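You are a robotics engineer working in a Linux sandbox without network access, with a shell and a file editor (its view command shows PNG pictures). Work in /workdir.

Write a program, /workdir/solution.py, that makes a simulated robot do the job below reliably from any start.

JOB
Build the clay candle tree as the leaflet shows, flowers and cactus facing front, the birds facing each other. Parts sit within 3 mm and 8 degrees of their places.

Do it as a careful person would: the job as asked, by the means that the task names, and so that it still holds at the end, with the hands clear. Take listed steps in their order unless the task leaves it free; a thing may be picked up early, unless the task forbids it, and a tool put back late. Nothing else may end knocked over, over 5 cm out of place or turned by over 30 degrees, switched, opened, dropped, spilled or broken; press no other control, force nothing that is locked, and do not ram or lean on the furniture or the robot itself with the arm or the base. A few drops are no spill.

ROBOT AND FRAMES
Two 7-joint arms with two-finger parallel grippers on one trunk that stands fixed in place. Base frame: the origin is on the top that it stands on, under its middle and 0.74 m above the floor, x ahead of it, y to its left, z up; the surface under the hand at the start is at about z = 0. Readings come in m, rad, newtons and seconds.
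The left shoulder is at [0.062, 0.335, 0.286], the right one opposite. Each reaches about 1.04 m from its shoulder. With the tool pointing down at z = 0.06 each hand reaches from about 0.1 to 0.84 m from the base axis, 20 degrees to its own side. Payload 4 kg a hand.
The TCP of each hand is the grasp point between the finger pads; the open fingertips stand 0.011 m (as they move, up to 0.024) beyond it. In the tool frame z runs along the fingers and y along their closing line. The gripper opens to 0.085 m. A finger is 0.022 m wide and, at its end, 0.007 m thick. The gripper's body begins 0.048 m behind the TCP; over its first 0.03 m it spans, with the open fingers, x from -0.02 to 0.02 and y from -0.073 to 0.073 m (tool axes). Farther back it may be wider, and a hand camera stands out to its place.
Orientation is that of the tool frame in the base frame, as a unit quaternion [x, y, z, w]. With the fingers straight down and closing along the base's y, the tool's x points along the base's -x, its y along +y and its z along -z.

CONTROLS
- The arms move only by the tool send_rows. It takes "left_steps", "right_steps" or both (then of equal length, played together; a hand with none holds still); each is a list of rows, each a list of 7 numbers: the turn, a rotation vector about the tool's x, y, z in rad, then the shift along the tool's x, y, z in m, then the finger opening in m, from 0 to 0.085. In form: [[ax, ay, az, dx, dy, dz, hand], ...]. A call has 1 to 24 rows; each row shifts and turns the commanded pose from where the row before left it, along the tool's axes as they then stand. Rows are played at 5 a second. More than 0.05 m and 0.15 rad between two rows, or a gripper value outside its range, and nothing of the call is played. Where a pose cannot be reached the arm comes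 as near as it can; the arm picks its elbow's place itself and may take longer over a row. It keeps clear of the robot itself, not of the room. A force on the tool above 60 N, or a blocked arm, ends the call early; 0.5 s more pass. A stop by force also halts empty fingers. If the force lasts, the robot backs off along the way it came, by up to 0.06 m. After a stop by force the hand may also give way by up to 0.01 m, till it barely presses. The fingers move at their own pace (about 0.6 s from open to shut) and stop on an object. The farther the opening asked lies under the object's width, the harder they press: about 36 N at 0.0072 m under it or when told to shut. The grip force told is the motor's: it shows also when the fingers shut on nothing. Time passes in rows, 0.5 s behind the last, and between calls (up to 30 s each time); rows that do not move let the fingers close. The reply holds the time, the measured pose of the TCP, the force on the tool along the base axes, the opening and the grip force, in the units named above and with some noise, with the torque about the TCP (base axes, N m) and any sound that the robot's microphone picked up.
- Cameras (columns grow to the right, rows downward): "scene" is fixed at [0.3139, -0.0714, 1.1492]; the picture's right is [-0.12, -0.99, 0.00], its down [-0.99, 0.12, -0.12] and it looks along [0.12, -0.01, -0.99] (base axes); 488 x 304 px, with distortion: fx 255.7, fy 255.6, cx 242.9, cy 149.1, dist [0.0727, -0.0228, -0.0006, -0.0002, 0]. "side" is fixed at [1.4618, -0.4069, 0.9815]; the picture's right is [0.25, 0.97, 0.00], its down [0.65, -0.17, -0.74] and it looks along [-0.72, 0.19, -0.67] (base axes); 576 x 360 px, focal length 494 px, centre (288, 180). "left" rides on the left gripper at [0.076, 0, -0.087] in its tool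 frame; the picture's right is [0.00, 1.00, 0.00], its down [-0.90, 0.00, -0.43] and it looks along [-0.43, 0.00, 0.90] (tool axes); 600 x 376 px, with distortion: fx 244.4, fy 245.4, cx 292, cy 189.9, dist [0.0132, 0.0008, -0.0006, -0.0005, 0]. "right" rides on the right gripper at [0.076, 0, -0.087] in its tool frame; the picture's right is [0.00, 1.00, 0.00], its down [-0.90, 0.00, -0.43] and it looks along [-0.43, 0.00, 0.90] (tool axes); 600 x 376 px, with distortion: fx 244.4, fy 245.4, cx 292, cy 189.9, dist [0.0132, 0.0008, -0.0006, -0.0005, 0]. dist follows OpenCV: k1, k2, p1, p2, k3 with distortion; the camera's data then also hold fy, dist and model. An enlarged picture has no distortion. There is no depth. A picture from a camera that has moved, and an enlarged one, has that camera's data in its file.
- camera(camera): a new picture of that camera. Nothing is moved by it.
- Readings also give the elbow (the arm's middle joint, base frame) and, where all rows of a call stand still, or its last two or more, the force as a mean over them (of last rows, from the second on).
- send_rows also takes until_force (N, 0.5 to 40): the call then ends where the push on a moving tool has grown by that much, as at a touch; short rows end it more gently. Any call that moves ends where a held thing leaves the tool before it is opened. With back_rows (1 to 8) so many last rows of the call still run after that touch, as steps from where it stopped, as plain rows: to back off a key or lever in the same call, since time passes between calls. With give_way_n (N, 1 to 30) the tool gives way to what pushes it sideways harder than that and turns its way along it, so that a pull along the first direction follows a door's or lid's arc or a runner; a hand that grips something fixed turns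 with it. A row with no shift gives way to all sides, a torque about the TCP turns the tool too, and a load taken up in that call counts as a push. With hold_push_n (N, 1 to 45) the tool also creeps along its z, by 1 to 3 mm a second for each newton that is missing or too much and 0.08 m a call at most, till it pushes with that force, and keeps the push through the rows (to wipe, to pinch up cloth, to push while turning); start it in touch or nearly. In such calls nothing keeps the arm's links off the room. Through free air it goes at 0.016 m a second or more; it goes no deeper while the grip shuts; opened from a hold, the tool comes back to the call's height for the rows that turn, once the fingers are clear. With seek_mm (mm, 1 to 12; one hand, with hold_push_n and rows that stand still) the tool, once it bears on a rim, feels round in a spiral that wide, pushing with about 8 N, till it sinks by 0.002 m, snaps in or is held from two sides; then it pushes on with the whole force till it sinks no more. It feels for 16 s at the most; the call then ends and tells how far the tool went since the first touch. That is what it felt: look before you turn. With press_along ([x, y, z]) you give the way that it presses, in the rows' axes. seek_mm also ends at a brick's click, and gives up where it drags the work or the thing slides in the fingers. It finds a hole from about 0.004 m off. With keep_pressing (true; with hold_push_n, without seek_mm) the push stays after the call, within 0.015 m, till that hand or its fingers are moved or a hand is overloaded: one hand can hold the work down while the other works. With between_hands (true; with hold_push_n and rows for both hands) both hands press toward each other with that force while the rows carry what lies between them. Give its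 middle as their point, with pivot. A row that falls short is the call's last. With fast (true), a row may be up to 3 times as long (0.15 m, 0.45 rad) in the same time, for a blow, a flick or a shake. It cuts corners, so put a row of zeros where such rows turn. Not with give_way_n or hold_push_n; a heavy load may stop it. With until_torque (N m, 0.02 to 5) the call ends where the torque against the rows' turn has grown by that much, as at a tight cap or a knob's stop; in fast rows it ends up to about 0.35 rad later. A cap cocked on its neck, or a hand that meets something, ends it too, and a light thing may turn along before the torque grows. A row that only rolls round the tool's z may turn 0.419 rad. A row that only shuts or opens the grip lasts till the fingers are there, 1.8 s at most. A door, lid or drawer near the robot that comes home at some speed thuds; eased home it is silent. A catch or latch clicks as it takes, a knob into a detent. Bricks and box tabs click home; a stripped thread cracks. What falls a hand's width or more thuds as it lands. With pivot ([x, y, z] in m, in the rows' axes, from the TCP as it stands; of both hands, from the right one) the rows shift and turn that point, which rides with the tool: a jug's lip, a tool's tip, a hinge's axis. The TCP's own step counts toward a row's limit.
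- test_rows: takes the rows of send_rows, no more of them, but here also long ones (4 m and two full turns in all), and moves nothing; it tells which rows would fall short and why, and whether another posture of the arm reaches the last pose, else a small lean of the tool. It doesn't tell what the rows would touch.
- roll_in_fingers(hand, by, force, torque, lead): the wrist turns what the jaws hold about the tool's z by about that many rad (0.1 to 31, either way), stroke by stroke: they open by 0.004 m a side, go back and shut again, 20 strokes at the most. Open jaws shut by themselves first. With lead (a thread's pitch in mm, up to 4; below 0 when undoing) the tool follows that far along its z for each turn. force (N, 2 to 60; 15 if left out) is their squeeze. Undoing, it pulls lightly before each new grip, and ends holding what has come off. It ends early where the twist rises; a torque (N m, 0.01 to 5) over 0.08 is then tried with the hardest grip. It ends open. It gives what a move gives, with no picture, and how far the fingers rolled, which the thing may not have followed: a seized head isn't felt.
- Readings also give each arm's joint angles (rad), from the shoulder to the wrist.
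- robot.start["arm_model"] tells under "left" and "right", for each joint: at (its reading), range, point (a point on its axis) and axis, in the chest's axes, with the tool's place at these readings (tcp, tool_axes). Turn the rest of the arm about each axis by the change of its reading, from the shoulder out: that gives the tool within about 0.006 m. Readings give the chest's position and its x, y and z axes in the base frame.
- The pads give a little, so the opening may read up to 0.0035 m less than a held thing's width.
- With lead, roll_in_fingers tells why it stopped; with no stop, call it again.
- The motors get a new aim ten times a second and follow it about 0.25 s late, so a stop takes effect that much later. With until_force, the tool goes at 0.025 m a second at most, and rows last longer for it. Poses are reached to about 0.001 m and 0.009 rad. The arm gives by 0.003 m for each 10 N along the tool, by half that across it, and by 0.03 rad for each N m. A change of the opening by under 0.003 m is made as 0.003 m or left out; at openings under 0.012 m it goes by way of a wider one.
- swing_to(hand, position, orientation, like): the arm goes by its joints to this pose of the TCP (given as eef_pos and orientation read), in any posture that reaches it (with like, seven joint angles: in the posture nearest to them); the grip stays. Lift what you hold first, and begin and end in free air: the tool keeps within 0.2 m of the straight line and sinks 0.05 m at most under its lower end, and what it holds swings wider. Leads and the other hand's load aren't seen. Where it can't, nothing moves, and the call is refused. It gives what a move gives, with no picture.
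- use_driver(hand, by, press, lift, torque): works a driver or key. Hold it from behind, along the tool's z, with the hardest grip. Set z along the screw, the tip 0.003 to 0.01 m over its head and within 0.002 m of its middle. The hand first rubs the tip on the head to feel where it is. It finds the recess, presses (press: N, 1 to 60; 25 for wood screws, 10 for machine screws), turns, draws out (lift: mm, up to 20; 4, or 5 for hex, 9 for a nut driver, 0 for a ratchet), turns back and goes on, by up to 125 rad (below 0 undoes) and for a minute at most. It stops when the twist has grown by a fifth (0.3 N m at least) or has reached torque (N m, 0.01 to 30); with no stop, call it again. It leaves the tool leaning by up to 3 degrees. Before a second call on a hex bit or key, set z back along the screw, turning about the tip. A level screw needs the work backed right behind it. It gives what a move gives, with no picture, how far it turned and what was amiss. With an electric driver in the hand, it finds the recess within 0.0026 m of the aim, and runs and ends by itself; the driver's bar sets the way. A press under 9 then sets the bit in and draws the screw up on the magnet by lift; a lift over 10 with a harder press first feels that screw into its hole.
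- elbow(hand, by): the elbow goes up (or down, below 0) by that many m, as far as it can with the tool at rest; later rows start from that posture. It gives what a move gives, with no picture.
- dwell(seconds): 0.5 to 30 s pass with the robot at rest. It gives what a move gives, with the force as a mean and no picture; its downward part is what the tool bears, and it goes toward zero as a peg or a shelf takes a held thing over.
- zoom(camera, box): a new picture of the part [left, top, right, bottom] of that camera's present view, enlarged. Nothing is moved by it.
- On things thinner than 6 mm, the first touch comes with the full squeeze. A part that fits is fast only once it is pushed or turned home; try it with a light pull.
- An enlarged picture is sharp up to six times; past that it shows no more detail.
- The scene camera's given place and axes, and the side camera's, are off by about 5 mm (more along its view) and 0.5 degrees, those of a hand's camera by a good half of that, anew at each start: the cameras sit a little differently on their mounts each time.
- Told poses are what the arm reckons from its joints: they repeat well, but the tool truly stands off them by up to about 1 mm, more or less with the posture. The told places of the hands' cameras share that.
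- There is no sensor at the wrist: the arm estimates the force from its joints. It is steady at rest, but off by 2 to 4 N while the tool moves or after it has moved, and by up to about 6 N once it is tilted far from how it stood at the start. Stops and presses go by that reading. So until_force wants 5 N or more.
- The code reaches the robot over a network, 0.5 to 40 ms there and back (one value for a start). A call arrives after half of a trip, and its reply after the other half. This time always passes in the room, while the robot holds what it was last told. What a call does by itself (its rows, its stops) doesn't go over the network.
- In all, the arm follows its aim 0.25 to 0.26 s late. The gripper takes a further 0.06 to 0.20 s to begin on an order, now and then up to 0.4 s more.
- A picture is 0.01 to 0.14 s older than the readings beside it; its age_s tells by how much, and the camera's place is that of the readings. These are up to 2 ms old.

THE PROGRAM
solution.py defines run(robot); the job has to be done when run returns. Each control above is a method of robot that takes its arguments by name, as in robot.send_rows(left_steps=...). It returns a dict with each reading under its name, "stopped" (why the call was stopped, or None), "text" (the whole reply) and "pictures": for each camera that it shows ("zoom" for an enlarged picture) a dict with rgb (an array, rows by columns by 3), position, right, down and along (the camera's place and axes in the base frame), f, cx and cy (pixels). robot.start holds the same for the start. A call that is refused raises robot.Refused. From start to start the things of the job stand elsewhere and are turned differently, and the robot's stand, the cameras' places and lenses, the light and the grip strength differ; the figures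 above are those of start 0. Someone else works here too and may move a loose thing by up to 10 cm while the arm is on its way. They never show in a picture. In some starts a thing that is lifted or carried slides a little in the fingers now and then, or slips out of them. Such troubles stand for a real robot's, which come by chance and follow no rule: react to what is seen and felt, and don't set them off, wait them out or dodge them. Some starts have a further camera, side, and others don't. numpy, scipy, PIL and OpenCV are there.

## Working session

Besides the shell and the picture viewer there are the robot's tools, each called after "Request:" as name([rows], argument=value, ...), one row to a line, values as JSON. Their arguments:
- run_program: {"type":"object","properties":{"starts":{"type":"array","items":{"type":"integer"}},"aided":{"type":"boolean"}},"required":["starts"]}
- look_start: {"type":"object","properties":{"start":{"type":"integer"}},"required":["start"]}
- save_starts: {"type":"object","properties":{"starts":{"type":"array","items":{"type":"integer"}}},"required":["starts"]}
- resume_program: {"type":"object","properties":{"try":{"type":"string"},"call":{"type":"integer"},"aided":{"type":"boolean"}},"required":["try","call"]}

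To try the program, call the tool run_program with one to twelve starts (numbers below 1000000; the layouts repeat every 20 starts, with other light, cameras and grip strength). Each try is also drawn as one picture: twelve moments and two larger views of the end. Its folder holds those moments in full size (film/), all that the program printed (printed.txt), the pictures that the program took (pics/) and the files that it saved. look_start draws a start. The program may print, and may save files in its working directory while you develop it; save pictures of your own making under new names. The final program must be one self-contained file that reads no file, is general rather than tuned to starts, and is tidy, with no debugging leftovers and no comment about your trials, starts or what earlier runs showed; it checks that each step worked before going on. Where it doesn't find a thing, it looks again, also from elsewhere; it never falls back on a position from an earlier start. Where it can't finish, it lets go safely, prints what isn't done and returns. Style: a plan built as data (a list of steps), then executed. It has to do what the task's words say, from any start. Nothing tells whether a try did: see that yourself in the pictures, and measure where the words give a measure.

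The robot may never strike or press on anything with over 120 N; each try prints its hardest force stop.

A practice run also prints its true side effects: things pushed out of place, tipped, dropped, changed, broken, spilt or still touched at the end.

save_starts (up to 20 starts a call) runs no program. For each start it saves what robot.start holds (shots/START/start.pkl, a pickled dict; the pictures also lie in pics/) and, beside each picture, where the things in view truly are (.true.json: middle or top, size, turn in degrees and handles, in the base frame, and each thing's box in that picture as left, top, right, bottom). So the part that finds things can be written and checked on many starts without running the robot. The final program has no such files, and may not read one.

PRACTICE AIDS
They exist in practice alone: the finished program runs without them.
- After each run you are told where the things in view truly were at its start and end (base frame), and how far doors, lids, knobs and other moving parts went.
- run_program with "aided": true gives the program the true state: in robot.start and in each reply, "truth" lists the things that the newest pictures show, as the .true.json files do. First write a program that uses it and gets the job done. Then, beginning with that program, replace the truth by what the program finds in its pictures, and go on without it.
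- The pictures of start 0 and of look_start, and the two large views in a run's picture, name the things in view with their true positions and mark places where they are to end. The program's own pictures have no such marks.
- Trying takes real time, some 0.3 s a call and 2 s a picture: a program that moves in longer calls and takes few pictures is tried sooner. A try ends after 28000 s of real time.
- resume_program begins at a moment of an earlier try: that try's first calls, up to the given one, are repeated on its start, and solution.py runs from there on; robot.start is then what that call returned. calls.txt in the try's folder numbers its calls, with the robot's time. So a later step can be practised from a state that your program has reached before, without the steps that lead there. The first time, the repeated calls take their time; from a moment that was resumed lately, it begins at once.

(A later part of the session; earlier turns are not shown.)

```bash
cd /workdir && ls -la . src dev 2>/dev/null | head -80 && wc -l src/*.py && cat src/00_head.py src/10_solids.py src/20_kit.py
```

```text
.:
total 40
drwxr-xr-x  8 agent agent 4096 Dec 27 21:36 .
drwxr-xr-x 22 root  root  4096 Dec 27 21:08 ..
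drwxr-xr-x  2 agent agent 4096 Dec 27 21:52 dev
drwxr-xr-x  2 agent agent 4096 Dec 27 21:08 pics
drwxr-xr-x  8 agent agent 4096 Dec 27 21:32 runs
drwxr-xr-x 22 agent agent 4096 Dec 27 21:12 shots
-rw-r--r--  1 agent agent 5333 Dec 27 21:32 solution.py
drwxr-xr-x  2 agent agent 4096 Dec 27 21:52 src
drwxr-xr-x  3 agent agent 4096 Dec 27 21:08 start0

dev:
total 28848
drwxr-xr-x 2 agent agent    4096 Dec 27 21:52 .
drwxr-xr-x 8 agent agent    4096 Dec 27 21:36 ..
-rw-r--r-- 1 agent agent    6332 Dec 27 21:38 b.pkl
-rw-r--r-- 1 agent agent    5783 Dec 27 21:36 bundle.py
-rw-r--r-- 1 agent agent    1883 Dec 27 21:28 common.py
-rw-r--r-- 1 agent agent     730 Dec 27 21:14 e1.py
-rw-r--r-- 1 agent agent    2400 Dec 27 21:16 e2.py
-rw-r--r-- 1 agent agent    3127 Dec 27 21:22 e3.py
-rw-r--r-- 1 agent agent    2495 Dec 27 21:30 e4.py
-rw-r--r-- 1 agent agent     643 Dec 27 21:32 e5.py
-rw-r--r-- 1 agent agent    1205 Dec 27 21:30 ikfit.py
-rw-r--r-- 1 agent agent     687 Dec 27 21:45 lib.py
-rw-r--r-- 1 agent agent 4834566 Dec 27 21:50 m1.png
-rw-r--r-- 1 agent agent 3103645 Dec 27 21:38 m2.png
-rw-r--r-- 1 agent agent 2804425 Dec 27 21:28 m3.png
-rw-r--r-- 1 agent agent     863 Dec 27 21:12 montage.py
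-rw-r--r-- 1 agent agent    2287 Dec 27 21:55 o1.txt
-rw-r--r-- 1 agent agent    2310 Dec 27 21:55 o2.txt
-rw-r--r-- 1 agent agent  575346 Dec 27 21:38 ov_003_006.png
-rw-r--r-- 1 agent agent  478250 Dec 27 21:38 ov_003_007.png
-rw-r--r-- 1 agent agent  495626 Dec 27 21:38 ov_003_008.png
-rw-r--r-- 1 agent agent  592624 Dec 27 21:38 ov_003_010.png
-rw-r--r-- 1 agent agent  476122 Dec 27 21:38 ov_003_011.png
-rw-r--r-- 1 agent agent  517180 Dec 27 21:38 ov_003_012.png
-rw-r--r-- 1 agent agent  535119 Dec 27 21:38 ov_003_014.png
-rw-r--r-- 1 agent agent  637162 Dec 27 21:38 ov_003_015.png
-rw-r--r-- 1 agent agent  447913 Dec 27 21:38 ov_003_016.png
-rw-r--r-- 1 agent agent  528979 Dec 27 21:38 ov_003_019.png
-rw-r--r-- 1 agent agent  636006 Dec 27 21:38 ov_003_020.png
-rw-r--r-- 1 agent agent  446826 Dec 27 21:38 ov_003_021.png
-rw-r--r-- 1 agent agent  520038 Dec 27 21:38 ov_004_008.png
-rw-r--r-- 1 agent agent  524352 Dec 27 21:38 ov_004_013.png
-rw-r--r-- 1 agent agent  444600 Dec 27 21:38 ov_004_018.png
-rw-r--r-- 1 agent agent  571282 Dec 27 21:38 ov_004_023.png
-rw-r--r-- 1 agent agent  461850 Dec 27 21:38 ov_004_028.png
-rw-r--r-- 1 agent agent  530892 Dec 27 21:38 ov_004_033.png
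-rw-r--r-- 1 agent agent  471439 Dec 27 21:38 ov_004_038.png
-rw-r--r-- 1 agent agent  455377 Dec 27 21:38 ov_004_043.png
-rw-r--r-- 1 agent agent  463165 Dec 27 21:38 ov_004_048.png
-rw-r--r-- 1 agent agent  614950 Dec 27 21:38 ov_004_055.png
-rw-r--r-- 1 agent agent  627367 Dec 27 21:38 ov_004_060.png
-rw-r--r-- 1 agent agent  494766 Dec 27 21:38 ov_004_064.png
-rw-r--r-- 1 agent agent  524228 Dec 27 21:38 ov_004_069.png
-rw-r--r-- 1 agent agent  511939 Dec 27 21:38 ov_004_074.png
-rw-r--r-- 1 agent agent  492942 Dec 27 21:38 ov_004_079.png
-rw-r--r-- 1 agent agent  486279 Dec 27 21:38 ov_004_084.png
-rw-r--r-- 1 agent agent  441903 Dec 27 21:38 ov_004_089.png
-rw-r--r-- 1 agent agent  438993 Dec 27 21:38 ov_004_093.png
-rw-r--r-- 1 agent agent  647633 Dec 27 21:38 ov_004_098.png
-rw-r--r-- 1 agent agent  588954 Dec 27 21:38 ov_004_102.png
-rw-r--r-- 1 agent agent  491354 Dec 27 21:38 ov_004_107.png
-rw-r--r-- 1 agent agent  548655 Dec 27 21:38 ov_006_039.png
-rw-r--r-- 1 agent agent  520104 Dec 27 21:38 ov_006_044.png
-rw-r--r-- 1 agent agent  369680 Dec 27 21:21 ref.png
-rw-r--r-- 1 agent agent    3624 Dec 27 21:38 shapes_fit.py
-rw-r--r-- 1 agent agent    3628 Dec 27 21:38 shapes_t.py
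-rw-r--r-- 1 agent agent     639 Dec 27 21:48 t1.py
-rw-r--r-- 1 agent agent    1013 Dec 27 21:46 t2.py
-rw-r--r-- 1 agent agent    1498 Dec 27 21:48 t3.py
-rw-r--r-- 1 agent agent    1585 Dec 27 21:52 t4.py
-rw-r--r-- 1 agent agent    1317 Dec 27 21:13 top.py
-rw-r--r-- 1 agent agent    4690 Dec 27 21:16 x_base.py

src:
total 80
drwxr-xr-x 2 agent agent  4096 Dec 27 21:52 .
   93 src/00_head.py
   77 src/10_solids.py
  212 src/20_kit.py
  204 src/30_view.py
  135 src/40_measure.py
   97 src/50_arm.py
  176 src/60_world.py
  203 src/70_paths.py
 1197 total
"""Builds the clay candle tree of the leaflet with two arms, guided by the hand cameras.

The parts are modelled as unions of simple solids. They are found by colour, measured by
fitting their outlines to enlarged pictures, and moved along paths that are checked against
everything known to stand on the table. Lengths are in metres, unless they say mm.
"""
import functools
import itertools
from collections import Counter, namedtuple

import cv2
import numpy as np
from scipy.sparse.csgraph import dijkstra
from scipy.spatial import cKDTree
from scipy.spatial.transform import Rotation

MM = 1e-3
DEG = np.pi / 180
UP = np.array([0.0, 0.0, 1.0])


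# ---------------------------------------------------------------- poses (4 x 4 matrices)

def pose(position=(0, 0, 0), turn=(0, 0, 0)):
    """A pose from a position and a rotation vector or matrix."""
    result = np.eye(4)
    turn = np.asarray(turn, float)
    result[:3, :3] = turn if turn.ndim == 2 else cv2.Rodrigues(turn)[0]
    result[:3, 3] = position
    return result


def yawed(angle):
    return pose(turn=(0, 0, angle))


def inverse(frame):
    return pose(-frame[:3, :3].T @ frame[:3, 3], frame[:3, :3].T)


def apply(frame, points):
    return np.asarray(points) @ frame[:3, :3].T + frame[:3, 3]


def shifted(frame, shift):
    return pose(shift) @ frame


def raised(frame, height):
    return shifted(frame, UP * height)


def turn_vector(matrix):
    return Rotation.from_matrix(matrix[..., :3, :3]).as_rotvec()


def gap_between(one, other):
    """Distance and angle between two poses."""
    change = inverse(one) @ other
    return np.linalg.norm(change[:3, 3]), np.linalg.norm(turn_vector(change))


def blend(one, other, share):
    turn = turn_vector(inverse(one) @ other) * share
    return shifted(one @ pose(turn=turn), (other[:3, 3] - one[:3, 3]) * share)


def yaw_of(frame):
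    return np.arctan2(frame[1, 0], frame[0, 0])


def lean_of(frame):
    return np.arccos(np.clip(frame[2, 2], -1, 1))


def unit(vectors):
    return vectors / (np.linalg.norm(vectors, axis=-1, keepdims=True) + 1e-12)


def frame_about(axis):
    """A rotation matrix whose third column is the given direction."""
    axis = unit(np.asarray(axis, float))
    side = unit(np.cross([0, 1, 0] if abs(axis[1]) < 0.9 else [1, 0, 0], axis))
    return np.stack([side, np.cross(axis, side), axis], 1)


def wrap(angle, period=2 * np.pi):
    return (angle + period / 2) % period - period / 2


def grid(*axes):
    return np.stack(np.meshgrid(*axes, indexing="ij"), -1).reshape(-1, len(axes))


# ---------------------------------------------------------------- solids (given in mm)

BLUE, GREEN, YELLOW, ORANGE, RED, PINK, WHITE, BLACK, SHADE, LIGHT, UNKNOWN = range(11)
Solid = namedtuple("Solid", "form colour centre axes taper")
CUBE = grid([-1, 1], [-1, 1], [-1, 1])


def ball(colour, centre, radii, slope=0):
    """An ellipsoid whose x axis rises by slope degrees."""
    axes = pose(turn=(0, -slope * DEG, 0))[:3, :3] * radii
    return [Solid("ball", colour, np.array(centre) * MM, axes * MM, 0)]


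def box(colour, centre, halves, slope=0):
    return [ball(colour, centre, halves, slope)[0]._replace(form="box")]


def cone(colour, start, end, radius, end_radius):
    half = np.subtract(end, start) / 2
    mean = (radius + end_radius) / 2
    axes = frame_about(half) * (mean, mean, np.linalg.norm(half))
    return [Solid("cone", colour, (start + half) * MM, axes * MM, end_radius / mean - 1)]


def lathe(colour, profile, at=(0, 0, 0)):
    """A turned shape from (height, radius) pairs."""
    return [solid for (z0, r0), (z1, r1) in zip(profile, profile[1:]) if z1 > z0
            for solid in cone(colour, at + UP * z0, at + UP * z1, r0, r1)]


def turned(solids, frame):
    return [s._replace(centre=apply(frame, s.centre), axes=frame[:3, :3] @ s.axes) for s in solids]


def both_ways(solids):
    """The solids together with their copy turned half round."""
    return solids + turned(solids, yawed(np.pi))


def first_hit(solid, origin, x, y, z):
    """Where rays (x, y, z) from origin, all in the solid's unit frame, enter it; else inf."""
    ox, oy, oz = origin
    if solid.form == "box":
        planes = [((-1 - o) / d, (1 - o) / d) for o, d in zip(origin, (x, y, z))]
        near = np.max([np.minimum(*pair) for pair in planes], 0)
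        return np.where(near < np.min([np.maximum(*pair) for pair in planes], 0), near, np.inf)
    if solid.form == "ball":
        a, b = x * x + y * y + z * z, ox * x + oy * y + oz * z
        entry = (-b - np.sqrt(b * b - a * (origin @ origin - 1))) / a
        return np.where(entry > 0, entry, np.inf)
    radius, growth = 1 + solid.taper * oz, solid.taper * z
    a, b = x * x + y * y - growth * growth, ox * x + oy * y - radius * growth
    wall = (-b - np.sqrt(b * b - a * (ox * ox + oy * oy - radius * radius))) / a
    wall = np.where(np.abs(oz + wall * z) <= 1, wall, np.inf)
    cap = (np.sign(oz) - oz) / z
    on_cap = np.hypot(ox + cap * x, oy + cap * y) <= 1 + solid.taper * np.sign(oz)
    return np.minimum(wall, np.where(on_cap, cap, np.inf))


def surface_points(solids, spacing):
    """Points all over the solids' surfaces, about spacing apart."""
    clouds = []
    for solid in solids:
        reach = np.linalg.norm(solid.axes, axis=0) * (1 + abs(solid.taper))
        points = grid(*[np.linspace(-1, 1, int(3 * r / spacing) + 2) for r in reach])
        points = points[np.abs(points).max(1) > 0.999]
        if solid.form == "ball":
            points = unit(points)
        elif solid.form == "cone":
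            flat = points[:, :2]
            size = np.abs(flat).max(1) * (1 + solid.taper * points[:, 2])
            points[:, :2] = unit(flat) * size[:, None]
        clouds.append(points @ solid.axes.T + solid.centre)
    cloud = np.concatenate(clouds)
    return cloud[np.unique(np.round(cloud / spacing), axis=0, return_index=True)[1]]



# ---------------------------------------------------------------- the kit (mm)

PIN_HEIGHT, HUB_HEIGHT, TALL_BEAD_HEIGHT, SHORT_BEAD_HEIGHT = 13, 26, 42, 22
DISC_TOP, TRUNK_TOP, STACK_TOP, ROD_TOP = 23, 76, 192, 205
CUP_TOP, CUP_FLOOR = 36, 22
FRONT_PIN, SIDE_PIN = (0, -61, DISC_TOP), (43.1, -43.1, DISC_TOP)
INNER_SEAT, MIDDLE_SEAT, OUTER_SEAT, BIRD_SEAT = (56, 0, 21), (102, 0, 27), (152, 0, 44), (74, 0, 36)


def left(place):
    return (-place[0], *place[1:])


def pin(at):
    return lathe(BLACK, [(0, 2.5), (9.6, 2.5), (PIN_HEIGHT, 1.2)], at)


def collar(colour):
    return lathe(colour, [(0, 9), (0.6, 9.85), (13, 9.85), (17.2, 9.2)])


def hub(colour, height):
    body = lathe(colour, [(0, 15), (3.2, 18.8), (height - 3.2, 18.8), (height, 15)])
    return body + box(SHADE, (0, 0, height / 2), (4.35, 4.35, height / 2 + 0.02))


def hole_corners(height):
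    return [corner for half in (3.2, 3.7, 4.1) for corner in grid([-half, half], [-half, half], [height])]


def foot():
    return (lathe(BLUE, [(0, 78.5), (3, 82.7), (12.6, 84.1), (DISC_TOP, 79.6)])
            + lathe(WHITE, [(DISC_TOP, 34), (36.5, 23), (60, 18), (TRUNK_TOP, 21)])
            + box(BLACK, (0, 0, 131), (4, 4, 56.5)) + box(BLACK, (0, 0, 189.5), (3.1, 3.1, 2.3))
            + pin((0, 0, STACK_TOP)) + pin(FRONT_PIN) + pin(SIDE_PIN) + pin(left(SIDE_PIN)))


def bough(*seats):
    branch, joint = [], (12, 0, 10)
    for x, _, top in seats:
        knee = (x, 0, top - 13)
        branch += cone(WHITE, joint, knee, 8.5, 8.5) + ball(WHITE, knee, 8.5)
        branch += lathe(GREEN, [(-5, 10.8), (-0.5, 10.9), (0, 10.4)], (x, 0, top)) + pin((x, 0, top))
        joint = knee
    return hub(WHITE, HUB_HEIGHT) + both_ways(branch)


def flower(colour):
    petal, head = ball(colour, (11.6, 0, 0), (6.2, 3.9, 4.6)), ball(WHITE, (0, 0, 0), (6.8, 6.1, 6.8))
    for angle in np.arange(22.5, 360, 45):
        head += turned(petal, pose(turn=(0, angle * DEG, 0)))
    return collar(GREEN) + turned(head, pose(UP * 32 * MM))


def cactus():
    branch = ball(GREEN, (11, 0, 48), (10.3, 3.8, 7.3), 60) + ball(PINK, (16.7, 0, 58.3), 3.2)
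    return collar(ORANGE) + ball(GREEN, (0, 0, 30), (11.7, 4.8, 15.8)) + both_ways(branch)


def pineapple():
    return (collar(GREEN) + ball(ORANGE, (0, 0, 29.2), (12.4, 12.4, 14.1))
            + lathe(GREEN, [(40, 3.1), (50, 7.8), (53.7, 2.5)]))


def bird():
    wings = [ball(WHITE, (-2, y, 26), (10.4, 2.3, 5.4), -9.5)[0] for y in (-8.6, 8.6)]
    return (collar(ORANGE) + ball(BLUE, (0, 0, 25), (17.6, 9.3, 9.5), 12) + wings
            + ball(BLUE, (13, 0, 37.9), 7.2) + cone(YELLOW, (20, 0, 38), (26.3, 0, 38), 2.5, 0.2)
            + ball(PINK, (-20, 0, 32), (11.7, 7, 2.8), -41))


def cup():
    return (lathe(YELLOW, [(0, 9), (0.6, 9.85), (14, 9.85), (20, 20.9), (23, 21)])
            + lathe(YELLOW, [(21, 13.5), (CUP_TOP, 14.4)])
            + lathe(SHADE, [(CUP_TOP - 1, 10.2), (CUP_TOP + 0.02, 10.7)]))


def candle():
    return (lathe(RED, [(0, 7.2), (3, 8.75), (56, 8.85), (59.8, 4.2)])
            + lathe(WHITE, [(59.8, 0.6), (65, 0.6)]))


# The pads close on `width` and reach down to `low`, along one of `directions` (degrees).
Grip = namedtuple("Grip", "low width directions")
ALL_ROUND, ACROSS = range(0, 360, 15), (90, 270)
NEARLY_ACROSS = (75, 90, 105, 255, 270, 285)
SLANTWISE = (60, 120, 240, 300)


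class Kind:
    """A sort of part. It looks the same in `symmetry` turns (0: in all) and is spotted by
    patches of `colour` at `marks`. Where its outline is round, dark `keys` show its turn."""

    def __init__(self, name, solids, symmetry, colour, marks, *grips, keys=()):
        self.name, self.solids, self.symmetry, self.keys = name, solids, symmetry, np.array(keys) * MM
        self.colour, self.marks, self.grips = colour, np.array(marks) * MM, grips
        self.points = surface_points(solids, 2.5 * MM)
        self.height = self.points[:, 2].max()

    def nearest_alike(self, frame, wanted):
        """Of the poses that cannot be told from `frame`, the one nearest to `wanted`."""
        turn = yaw_of(inverse(frame) @ wanted)
        return frame @ yawed(turn - (wrap(turn, 2 * np.pi / self.symmetry) if self.symmetry else 0))


FOOT = Kind("foot", foot(), 1, BLUE, [(0, 0, 18)],
            keys=[at + UP * z for at in (FRONT_PIN, SIDE_PIN, left(SIDE_PIN)) for z in (2, 6, 10)])
LONG_BOUGH = Kind("long bough", bough(INNER_SEAT, MIDDLE_SEAT, OUTER_SEAT), 2, GREEN,
                  [left(OUTER_SEAT), OUTER_SEAT], Grip(5, 38, NEARLY_ACROSS + SLANTWISE))
SHORT_BOUGH = Kind("short bough", bough(BIRD_SEAT), 2, GREEN, [left(BIRD_SEAT), BIRD_SEAT],
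                   Grip(5, 38, NEARLY_ACROSS + SLANTWISE))
TALL_BEAD = Kind("tall bead", hub(PINK, TALL_BEAD_HEIGHT), 4, PINK, [(0, 0, 21)],
                 Grip(18, 38, ALL_ROUND), keys=hole_corners(TALL_BEAD_HEIGHT))
SHORT_BEAD = Kind("short bead", hub(GREEN, SHORT_BEAD_HEIGHT), 4, GREEN, [(0, 0, 11)],
                  Grip(3, 38, ALL_ROUND), keys=hole_corners(SHORT_BEAD_HEIGHT))
YELLOW_FLOWER = Kind("yellow flower", flower(YELLOW), 2, YELLOW, [(0, 0, 34)],
                     Grip(2.5, 20, NEARLY_ACROSS))
PINK_FLOWER = Kind("pink flower", flower(PINK), 2, PINK, [(0, 0, 34)], Grip(2.5, 20, NEARLY_ACROSS))
CACTUS = Kind("cactus", cactus(), 2, GREEN, [(0, 0, 40)], Grip(2.5, 20, NEARLY_ACROSS))
PINEAPPLE = Kind("pineapple", pineapple(), 0, ORANGE, [(0, 0, 29)], Grip(16, 25, ALL_ROUND))
BIRD = Kind("bird", bird(), 1, BLUE, [(5, 0, 29)], Grip(2.5, 20, ACROSS))
CUP = Kind("cup", cup(), 0, YELLOW, [(0, 0, 24)], Grip(25, 28, ALL_ROUND))
CANDLE = Kind("candle", candle(), 0, RED, [(0, 0, 30)], Grip(28, 18, ALL_ROUND))


# ---------------------------------------------------------------- the plan

# A part of `kind` goes on the earlier part `base`, at `place` (mm) and `turn` (degrees) in that
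# part's frame, sliding down by `depth` (mm). The foot's front is its -y.
Step = namedtuple("Step", "name kind base place turn depth")


def on_pin(name, kind, base, place, turn=0):
    return Step(name, kind, base, place, turn, PIN_HEIGHT)


def on_rod(name, kind, height):
    return Step(name, kind, "foot", (0, 0, height), 0, ROD_TOP - height)


def in_cup(name, base):
    return Step(name, CANDLE, base, (0, 0, CUP_FLOOR), 0, CUP_TOP - CUP_FLOOR)


PLAN = [
    on_pin("cactus", CACTUS, "foot", FRONT_PIN),
    on_pin("left pineapple", PINEAPPLE, "foot", left(SIDE_PIN)),
    on_pin("right pineapple", PINEAPPLE, "foot", SIDE_PIN),
    on_rod("long bough", LONG_BOUGH, TRUNK_TOP),
    on_pin("left yellow flower", YELLOW_FLOWER, "long bough", left(INNER_SEAT)),
    on_pin("right yellow flower", YELLOW_FLOWER, "long bough", INNER_SEAT),
    on_pin("left pink flower", PINK_FLOWER, "long bough", left(MIDDLE_SEAT)),
    on_pin("right pink flower", PINK_FLOWER, "long bough", MIDDLE_SEAT),
    on_rod("tall bead", TALL_BEAD, TRUNK_TOP + HUB_HEIGHT),
    on_rod("short bough", SHORT_BOUGH, TRUNK_TOP + HUB_HEIGHT + TALL_BEAD_HEIGHT),
    on_rod("short bead", SHORT_BEAD, STACK_TOP - SHORT_BEAD_HEIGHT),
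    on_pin("left bird", BIRD, "short bough", left(BIRD_SEAT)),
    on_pin("right bird", BIRD, "short bough", BIRD_SEAT, 180),
    on_rod("top cup", CUP, STACK_TOP),
    on_pin("left cup", CUP, "long bough", left(OUTER_SEAT)),
    on_pin("right cup", CUP, "long bough", OUTER_SEAT),
    in_cup("top candle", "top cup"),
    in_cup("left candle", "left cup"),
    in_cup("right candle", "right cup"),
]
KIT = Counter([FOOT] + [step.kind for step in PLAN])


# ---------------------------------------------------------------- the robot and the fixtures (mm)

def fingertip(opening):
    """How far the fingertips stand beyond the TCP; they swing on links 57.5 mm long."""
    return np.sqrt(57.5 ** 2 - (opening / 2 - 5.7) ** 2) - 33


def pad_corners(opening):
    return grid([-11, 11], [-opening / 2, opening / 2], [fingertip(opening)]) * MM


def hand_solids(opening):
    """The gripper and its camera in the tool frame."""
    inside, tip = opening / 2, fingertip(opening)
    finger = (box(UNKNOWN, (0, inside + 3.75, tip - 18.75), (11, 3.75, 18.75))
              + box(UNKNOWN, (0, inside + 10, tip - 26), (8, 4, 19.5))
              + box(UNKNOWN, (0, inside + 10, tip - 46), (19, 8, 8))
              + box(UNKNOWN, (0, inside + 19, tip - 51), (14, 13, 7)))
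    for x in (-13, 0, 13):
        knuckle = (x * 0.5, 59 + opening / 17, -69 - opening / 4.3)
        finger += (cone(UNKNOWN, (x, inside + 7, tip - 46), (x, 13, -78), 6, 6)
                   + cone(UNKNOWN, (x * 0.5, inside + 26, tip - 51), knuckle, 7, 7)
                   + ball(UNKNOWN, knuckle, 7) + cone(UNKNOWN, knuckle, (0, 30, -85), 7, 7))
    return (both_ways(finger) + box(UNKNOWN, (0, 0, -76), (18, 41, 28))
            + lathe(UNKNOWN, [(-250, 42), (-140, 40), (-98, 38)])
            + box(UNKNOWN, (-42, 0, -103), (14, 20, 21)) + box(UNKNOWN, (81, 0, -99), (19, 16, 18))
            + box(UNKNOWN, (55, 0, -114), (22, 14, 10)) + box(UNKNOWN, (50, 0, -155), (26, 46, 16)))


@functools.cache
def hand_points(opening, spacing):
    return surface_points(hand_solids(opening), spacing * MM)


OPENING_PLAY = 13
MAST = (lathe(UNKNOWN, [(0, 54), (35, 54), (70, 45)]) + box(UNKNOWN, (-33, 0, 80), (100, 30, 20))
        + cone(UNKNOWN, (-12, 0, 85), (-165, 0, 720), 27, 27) + ball(UNKNOWN, (-140, 0, 810), 110))
TABLE_SIZE = np.array([1295, 725]) * MM
LEAFLET_SIZE, LEAFLET_SLOPE = np.array([420, 297]), 55 * DEG
LEAFLET_FACE = pose(turn=(LEAFLET_SLOPE, 0, 0))
LEAFLET = (turned(box(UNKNOWN, (0, 148, -3), (218, 158, 10)), LEAFLET_FACE)
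           + box(UNKNOWN, (0, 180, 90), (200, 45, 90)))
```

```bash
cd /workdir && cat src/30_view.py src/40_measure.py
```

```text
# ---------------------------------------------------------------- pictures

class View:
    """A pinhole picture; frame holds the camera's right, down and along axes and its place.

    `grey` is how the table top comes out in it, and `robot` the robot's solids at the time.
    """

    def __init__(self, frame, focal, centre, size, rgb=None, grey=None, robot=()):
        self.frame, self.focal, self.centre = frame, focal, np.array(centre, float)
        self.size, self.rgb, self.grey, self.robot = np.array(size), rgb, grey, list(robot)
        self.eye = frame[:3, 3]

    @classmethod
    def of(cls, picture, grey=None, robot=()):
        rgb, focal = np.ascontiguousarray(picture["rgb"]), picture["f"]
        centre = picture["cx"], picture["cy"]
        if picture.get("dist") is not None:
            lens = np.array([[focal, 0, centre[0]], [0, picture.get("fy", focal), centre[1]], UP])
            ideal = np.array([[focal, 0, centre[0]], [0, focal, centre[1]], UP])
            rgb = cv2.undistort(rgb, lens, np.array(picture["dist"], float), None, ideal)
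        return cls(told_frame(picture), focal, centre, rgb.shape[1::-1], rgb.astype(np.float32), grey, robot)

    def local(self, points):
        return (points - self.eye) @ self.frame[:3, :3]

    def project(self, points):
        local = self.local(points)
        return local[..., :2] / np.maximum(local[..., 2:], 1e-3) * self.focal + self.centre

    def rays(self, pixels):
        """Directions through pixels, scaled to unit depth."""
        flat = (pixels - self.centre) / self.focal
        return flat @ self.frame[:3, :2].T + self.frame[:3, 2]

    def on_level(self, pixels, height):
        rays = self.rays(pixels)
        return self.eye + rays * (height - self.eye[2]) / np.minimum(rays[..., 2:], -1e-3)

    def shows(self, pixels, margin=0):
        return ((pixels > margin) & (pixels < self.size - margin)).all(-1)

    def sample(self, pixels):
        """Colours at a two-dimensional array of pixels."""
        return cv2.remap(self.rgb, (pixels - 0.5).astype(np.float32), None, cv2.INTER_LINEAR,
                         borderMode=cv2.BORDER_REPLICATE)

    def look_up(self, image, points):
        """The values of an image of this view's size where it shows the points."""
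        x, y = np.moveaxis(np.clip(self.project(points), 0, self.size - 1).astype(int), -1, 0)
        return image[y, x]

    def blank(self):
        """The picture's border, and what is left empty once its distortion is taken out."""
        empty = np.pad(~self.rgb.any(2), 1, constant_values=True).astype(np.uint8)
        return cv2.dilate(empty, np.ones((5, 5)))[1:-1, 1:-1] > 0

    def moved(self, mount):
        return View(self.frame @ mount, self.focal, self.centre, self.size, self.rgb, self.grey, self.robot)

    def window(self, points, pixels, whole=False):
        """A slightly rolled virtual view of about so many pixels around the points.

        It is cut to the picture unless `whole` is asked for, and None if they are out of sight.
        """
        seen = self.project(points)
        low, high = np.maximum(seen.min(0) - 3, 0), np.minimum(seen.max(0) + 3, self.size)
        if (high - low < 4).any() or (whole and self.local(points)[:, 2].min() < 0.02):
            return None
        if whole:
            low, high = seen.min(0) - 3, seen.max(0) + 3
        roll = yawed(0.2)
        corners = (grid(*zip(low, high)) - self.centre) @ roll[:2, :2]
        scale = min(1.5, np.sqrt(pixels / np.prod(np.ptp(corners, axis=0))))
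        size = np.ceil(np.ptp(corners, axis=0) * scale).astype(int)
        return View(self.frame @ roll, self.focal * scale, -corners.min(0) * scale, size)


def told_frame(picture):
    axes = np.stack([picture["right"], picture["down"], picture["along"]], 1)
    return pose(picture["position"], Rotation.from_matrix(axes).as_matrix())


def pixel_grid(view):
    return np.dstack(np.meshgrid(*map(np.arange, view.size))) + 0.5


def corners_of(solids):
    _, _, centres, axes, tapers = map(np.array, zip(*solids))
    cubes = CUBE * (1 + np.abs(tapers)[:, None, None] * (1, 1, 0))
    return (centres[:, None] + cubes @ axes.transpose(0, 2, 1)).reshape(-1, 3)


def render(view, solids):
    """The depth and the number of the nearest solid (or -1) at each pixel."""
    width, height = view.size
    depth, which = np.full((height, width), np.inf), np.full((height, width), -1)
    xs, ys = ((np.arange(n) + 0.5 - c) / view.focal for n, c in zip(view.size, view.centre))
    corners = corners_of(solids).reshape(-1, 8, 3)
    pixels, ahead = view.project(corners), view.local(corners)[..., 2].max(1) > 0
    lows = np.clip(pixels.min(1), 0, view.size).astype(int)
    highs = np.clip(pixels.max(1) + 1, 0, view.size).astype(int)
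    for number in np.flatnonzero((highs > lows).all(1) & ahead):
        solid, (x0, y0), (x1, y1) = solids[number], lows[number], highs[number]
        shrink = np.linalg.inv(solid.axes)
        rays = [a * xs[x0:x1] + (b * ys[y0:y1, None] + c)
                for a, b, c in shrink @ view.frame[:3, :3]]
        with np.errstate(invalid="ignore", divide="ignore"):
            hit = first_hit(solid, shrink @ (view.eye - solid.centre), *rays)
        patch = np.s_[y0:y1, x0:x1]
        nearer = (hit > 0) & (hit < depth[patch])
        depth[patch][nearer], which[patch][nearer] = hit[nearer], number
    return depth, which


def covered(view, solids, margin=0.012):
    """The pixels that the solids cover, or come within `margin` rad of."""
    small = View(view.frame, view.focal / 2, view.centre / 2, view.size // 2)
    size = 2 * int(margin * small.focal + 1) + 1
    mask = cv2.dilate((render(small, solids)[1] >= 0).astype(np.uint8), np.ones((size, size)))
    return cv2.resize(mask, tuple(view.size), interpolation=cv2.INTER_NEAREST) > 0


Outline = namedtuple("Outline", "points normals inner outer solid length")


def outline(view, solids, others=(), pixels=50000):
    """The visible colour edges of the solids, with the colours on their two sides."""
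    window = view.window(corners_of(solids), pixels)
    if window is None:
        return None
    every = list(solids) + list(others) + view.robot
    depth, which = render(window, every)
    colours = np.array([solid.colour for solid in every] + [UNKNOWN])[which]
    own = (which >= 0) & (which < len(solids))
    regions = np.where(own, colours, np.where(colours == UNKNOWN, UNKNOWN, colours + 16))
    padded = np.pad(regions, 1, mode="edge"), np.pad(depth, 1, mode="edge")
    found = []
    for dx, dy in ((1, 0), (-1, 0), (0, 1), (0, -1)):
        region, beyond = (np.roll(a, (-dy, -dx), (0, 1))[1:-1, 1:-1] for a in padded)
        rows, columns = np.nonzero(own & (region % 16 != colours) & (depth < beyond))
        found.append(np.stack([columns + 0.5 + dx / 2, rows + 0.5 + dy / 2, columns, rows,
                               region[rows, columns] % 16], 1))
    found = np.concatenate(found)
    columns, rows, outer = found[:, 2:].astype(int).T
    inner, normals = colours[rows, columns], np.zeros((len(found), 2))
    for colour in np.unique(inner):
        soft = cv2.GaussianBlur((regions == colour).astype(np.float32), (0, 0), 1.3)
        mine = inner == colour
        normals[mine] = -np.stack([g[rows[mine], columns[mine]] for g in np.gradient(soft)[::-1]], 1)
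    points = window.eye + window.rays(found[:, :2]) * depth[rows, columns, None]
    keep = (np.linalg.norm(normals, axis=1) > 0.12) & view.shows(view.project(points), 4)
    keep &= ~((inner == WHITE) & (outer == UNKNOWN))
    if keep.sum() < 8:
        return None
    length = keep.sum() * view.focal / window.focal
    keep = np.flatnonzero(keep)[::keep.sum() // 700 + 1]
    normals = unit(normals[keep]) @ window.frame[:3, :2].T @ view.frame[:3, :2]
    return Outline(points[keep], normals, inner[keep], outer[keep], which[rows, columns][keep], length)


HUES = {BLUE: (222, 22), GREEN: (138, 36), YELLOW: (46, 13), ORANGE: (17, 11), RED: (0, 10),
        PINK: (328, 18)}


def ramp(values, low, high):
    return np.clip((values - low) / (high - low), 0, 1)


def colour_shares(rgb, grey):
    """How much each pixel looks like each colour; grey is how the table top comes out."""
    hue, strength, value = np.moveaxis(cv2.cvtColor((rgb / grey).astype(np.float32),
                                                    cv2.COLOR_RGB2HSV), -1, 0)
    vivid = ramp(strength, 0.22, 0.42) * ramp(value * strength, 0.05, 0.12)
    shares = np.zeros(hue.shape + (UNKNOWN + 1,), np.float32)
    for colour, (middle, width) in HUES.items():
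        shares[..., colour] = vivid * ramp(np.abs(wrap(hue - middle, 360)), width + 5, width - 3)
    shares[..., BLACK] = (1 - vivid) * ramp(value, 0.7, 0.4)
    shares[..., WHITE] = (1 - vivid) * ramp(value, 0.4, 0.7)
    shares[..., SHADE] = np.clip(1 - value / 1.5, 0, 1)
    shares[..., LIGHT] = (1 - vivid) * ramp(value, 0.95, 1.2)
    return shares


def find_edges(view, edges, pixels, reach):
    """How far along its normal each expected edge lies in the picture, and how plain it is."""
    steps = np.arange(-2 * reach - 8, 2 * reach + 9) / 2
    rgb = view.sample(pixels[:, None] + steps[:, None] * edges.normals[:, None])
    shares, rows = colour_shares(rgb, view.grey), np.arange(len(pixels))
    inside = shares[rows, :, edges.inner] - shares[rows, :, edges.outer]
    brightness = np.log(rgb.sum(2) + 30)
    inside = np.where((edges.inner == SHADE)[:, None], -2 * brightness, inside)
    inside = np.where((edges.outer == SHADE)[:, None], 2 * brightness, inside)
    fall = np.float32([[1] * 5 + [0] + [-1] * 5]) / 5
    contrast = np.minimum(cv2.filter2D(inside.astype(np.float32), -1, fall), 1)
    nearness = (np.abs(steps) <= reach) * (1 - 0.35 * (steps / reach) ** 2)
    best = (contrast * nearness).argmax(1)
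    change = np.linalg.norm(np.roll(rgb, 1, 1) - np.roll(rgb, -1, 1), axis=2)
    around = np.clip(best[:, None] + np.arange(-4, 5), 1, len(steps) - 2)
    change = change[rows[:, None], around]
    peak = np.maximum(change - 0.6 * change.max(1, keepdims=True), 0) + 1e-6
    return (peak * steps[around]).sum(1) / peak.sum(1), ramp(contrast[rows, best], 0.15, 0.55)



# ---------------------------------------------------------------- measuring

def freedom(frame, shifts, turns):
    """Rows of (shift, turn) in the base frame: likely errors (mm, degrees) along frame's axes."""
    rows = np.diag(np.r_[np.multiply(shifts, MM), np.multiply(turns, DEG)])
    return (rows @ np.kron(np.eye(2), frame[:3, :3].T))[rows.any(1)]


def on_table(shift, turn):
    return freedom(np.eye(4), (shift, shift, 0), (0, 0, turn))


def nudged(frame, twist):
    return pose(frame[:3, 3] + twist[:3], pose(turn=twist[3:])[:3, :3] @ frame[:3, :3])


Fit = namedtuple("Fit", "pose agreement doubt mount")


def refine(views, solids, guess, free, others=(), reaches=(4, 2, 1), mount_free=np.zeros((0, 6))):
    """Moves a part from `guess` till its outline lies on the edges in the views.

    `free` says how the part may be off, and `mount_free` how the camera may be. Edges are
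    sought within each of `reaches` (mm) in turn. The result tells what share of the outline
    agrees with the pictures and the covariance of the part's shift and turn.
    """
    count = len(free)
    state = np.zeros(count + len(mount_free) + 1)

    def standing():
        mount = nudged(np.eye(4), state[count:-1] @ mount_free)
        return nudged(guess, state[:count] @ free), mount

    for reach in reaches:
        frame, mount = standing()
        drawn = [(view, outline(view.moved(mount), turned(solids, frame), others)) for view in views]
        drawn = [(view, edges, apply(inverse(frame), edges.points)) for view, edges in drawn if edges]
        for _ in range(3):
            frame, mount = standing()
            normal, pull, agreeing = np.eye(len(state)), -state, np.full(2, (0, 1e-9))
            for view, edges, points in drawn:
                view, points = view.moved(mount), apply(frame, points)
                local = view.local(points)
                scale = view.focal / np.median(local[:, 2]) * MM
                span = max(2, int(reach * scale))
                offset, plain = find_edges(view, edges, view.project(points), span)
                slope = np.c_[edges.normals, -(edges.normals * local[:, :2]).sum(1) / local[:, 2]]
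                slope *= view.focal / local[:, 2:]
                in_base = slope @ view.frame[:3, :3].T
                by_part = np.c_[in_base, np.cross(points - frame[:3, 3], in_base)] @ free.T
                by_mount = -np.c_[slope, np.cross(local, slope)] @ mount_free.T
                noise = np.hypot(0.5, 0.15 * scale)
                rows = np.c_[by_part, by_mount, np.full(len(points), noise)]
                offset = offset - state[-1] * noise
                weight = plain / (1 + (offset / (span / 3 + 0.3)) ** 2)
                weight *= min(edges.length / 15, 50) / len(points) / noise ** 2
                normal += (rows * weight[:, None]).T @ rows
                pull += rows.T @ (weight * offset)
                close = (plain > 0.3) & (np.abs(offset) < np.hypot(1, 0.5 * scale))
                agreeing += np.multiply(edges.length, (close.mean(), 1))
            state += np.linalg.solve(normal, pull)
    frame, mount = standing()
    doubt = free.T @ np.linalg.inv(normal)[:count, :count] @ free
    return Fit(frame, agreeing[0] / agreeing[1], doubt, mount)


Match = namedtuple("Match", "score visible pose")


def likeness(view, shares, kind, frame, reach):
    """How well a part covers its colours in the picture, once slid by up to `reach` to suit.

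    The UNKNOWN share marks the pixels that tell nothing.
    """
    solids = turned(kind.solids, frame)
    window = view.window(corners_of(solids), 900 + len(kind.points) // 2, whole=True)
    if window is None:
        return Match(0, 0, frame)
    colours = np.array([solid.colour for solid in solids] + [UNKNOWN])[render(window, solids)[1]]
    vivid, body = colours < WHITE, colours != UNKNOWN
    around = (cv2.dilate(body.astype(np.uint8), np.ones((7, 7))) > 0) & ~body
    if not vivid.any():
        return Match(0, 0, frame)
    slides = grid(*[np.linspace(-reach, reach, 9)] * 2, [0])
    middle = apply(frame, kind.marks.mean(0))
    moves = view.project(middle + slides) - view.project(middle)

    def shares_at(mask, channel):
        pixels = view.project(window.eye + window.rays(np.argwhere(mask)[:, ::-1] + 0.5))
        x, y = np.clip(pixels + moves[:, None], 0, view.size - 1).astype(int).transpose(2, 0, 1)
        return shares[y, x, channel].sum(1)

    expected = vivid.sum() - shares_at(vivid, UNKNOWN)
    agreeing = shares_at(vivid, colours[vivid])
    spilt = sum(shares_at(around, colour) for colour in np.unique(colours[vivid]))
    scores = agreeing / (np.maximum(expected, 0.6 * vivid.sum()) + spilt)
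    white = colours == WHITE
    if white.sum() > vivid.sum():
        intruding = shares_at(white, kind.colour) / vivid.sum()
        light = shares_at(white, LIGHT) / (white.sum() - shares_at(white, UNKNOWN) + 1)
        scores = scores * ramp(light, 0, 0.4) + 0.1 - 0.5 * intruding
    best = (scores - 0.2 * np.linalg.norm(slides, axis=1)).argmax()
    return Match(scores[best], expected[len(slides) // 2] / vivid.sum(), shifted(frame, slides[best]))


def patches(view, shares, colour):
    """The middle pixels of the patches of a colour that are large enough to be part of a part."""
    _, _, sizes, middles = cv2.connectedComponentsWithStats((shares[..., colour] > 0.4).astype(np.uint8))
    middles = middles[1:] + 0.5
    depth = view.local(view.on_level(middles, 0.02))[:, 2]
    return middles[sizes[1:, cv2.CC_STAT_AREA] * (depth / view.focal) ** 2 > (6 * MM) ** 2]


def guesses(view, middles, kind, rest):
    """Poses of a part resting like `rest` that would put its marks on these patches."""
    marks = apply(rest, kind.marks)
    spots = view.on_level(middles, marks[0, 2])
    if len(marks) == 2:
        span = marks[1] - marks[0]
        turns = [(a, np.arctan2(*(b - a)[1::-1]) - np.arctan2(span[1], span[0]))
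                 for a, b in itertools.permutations(spots, 2)
                 if abs(np.linalg.norm(b - a) - np.linalg.norm(span)) < 0.008]
    else:
        count = 16 if lean_of(rest) > 0.1 else {FOOT: 1, BIRD: 16}.get(kind, 8 * (kind.symmetry == 2))
        turns = itertools.product(spots, np.arange(max(count, 1)) * np.pi / 8)
    return [shifted(yawed(turn) @ rest, spot - apply(yawed(turn), marks[0])) for spot, turn in turns]


def keyed_turn(views, kind, frame):
    """Turns a part whose outline is round till its dark keys lie on dark spots of the views."""
    frames = [frame @ yawed(turn) for turn in np.arange(-np.pi, np.pi, 2 * DEG) / kind.symmetry]
    keys = np.array([apply(candidate, kind.keys) for candidate in frames])
    return frames[sum(view.sample(view.project(keys)).sum((1, 2)) for view in views).argmin()]
```

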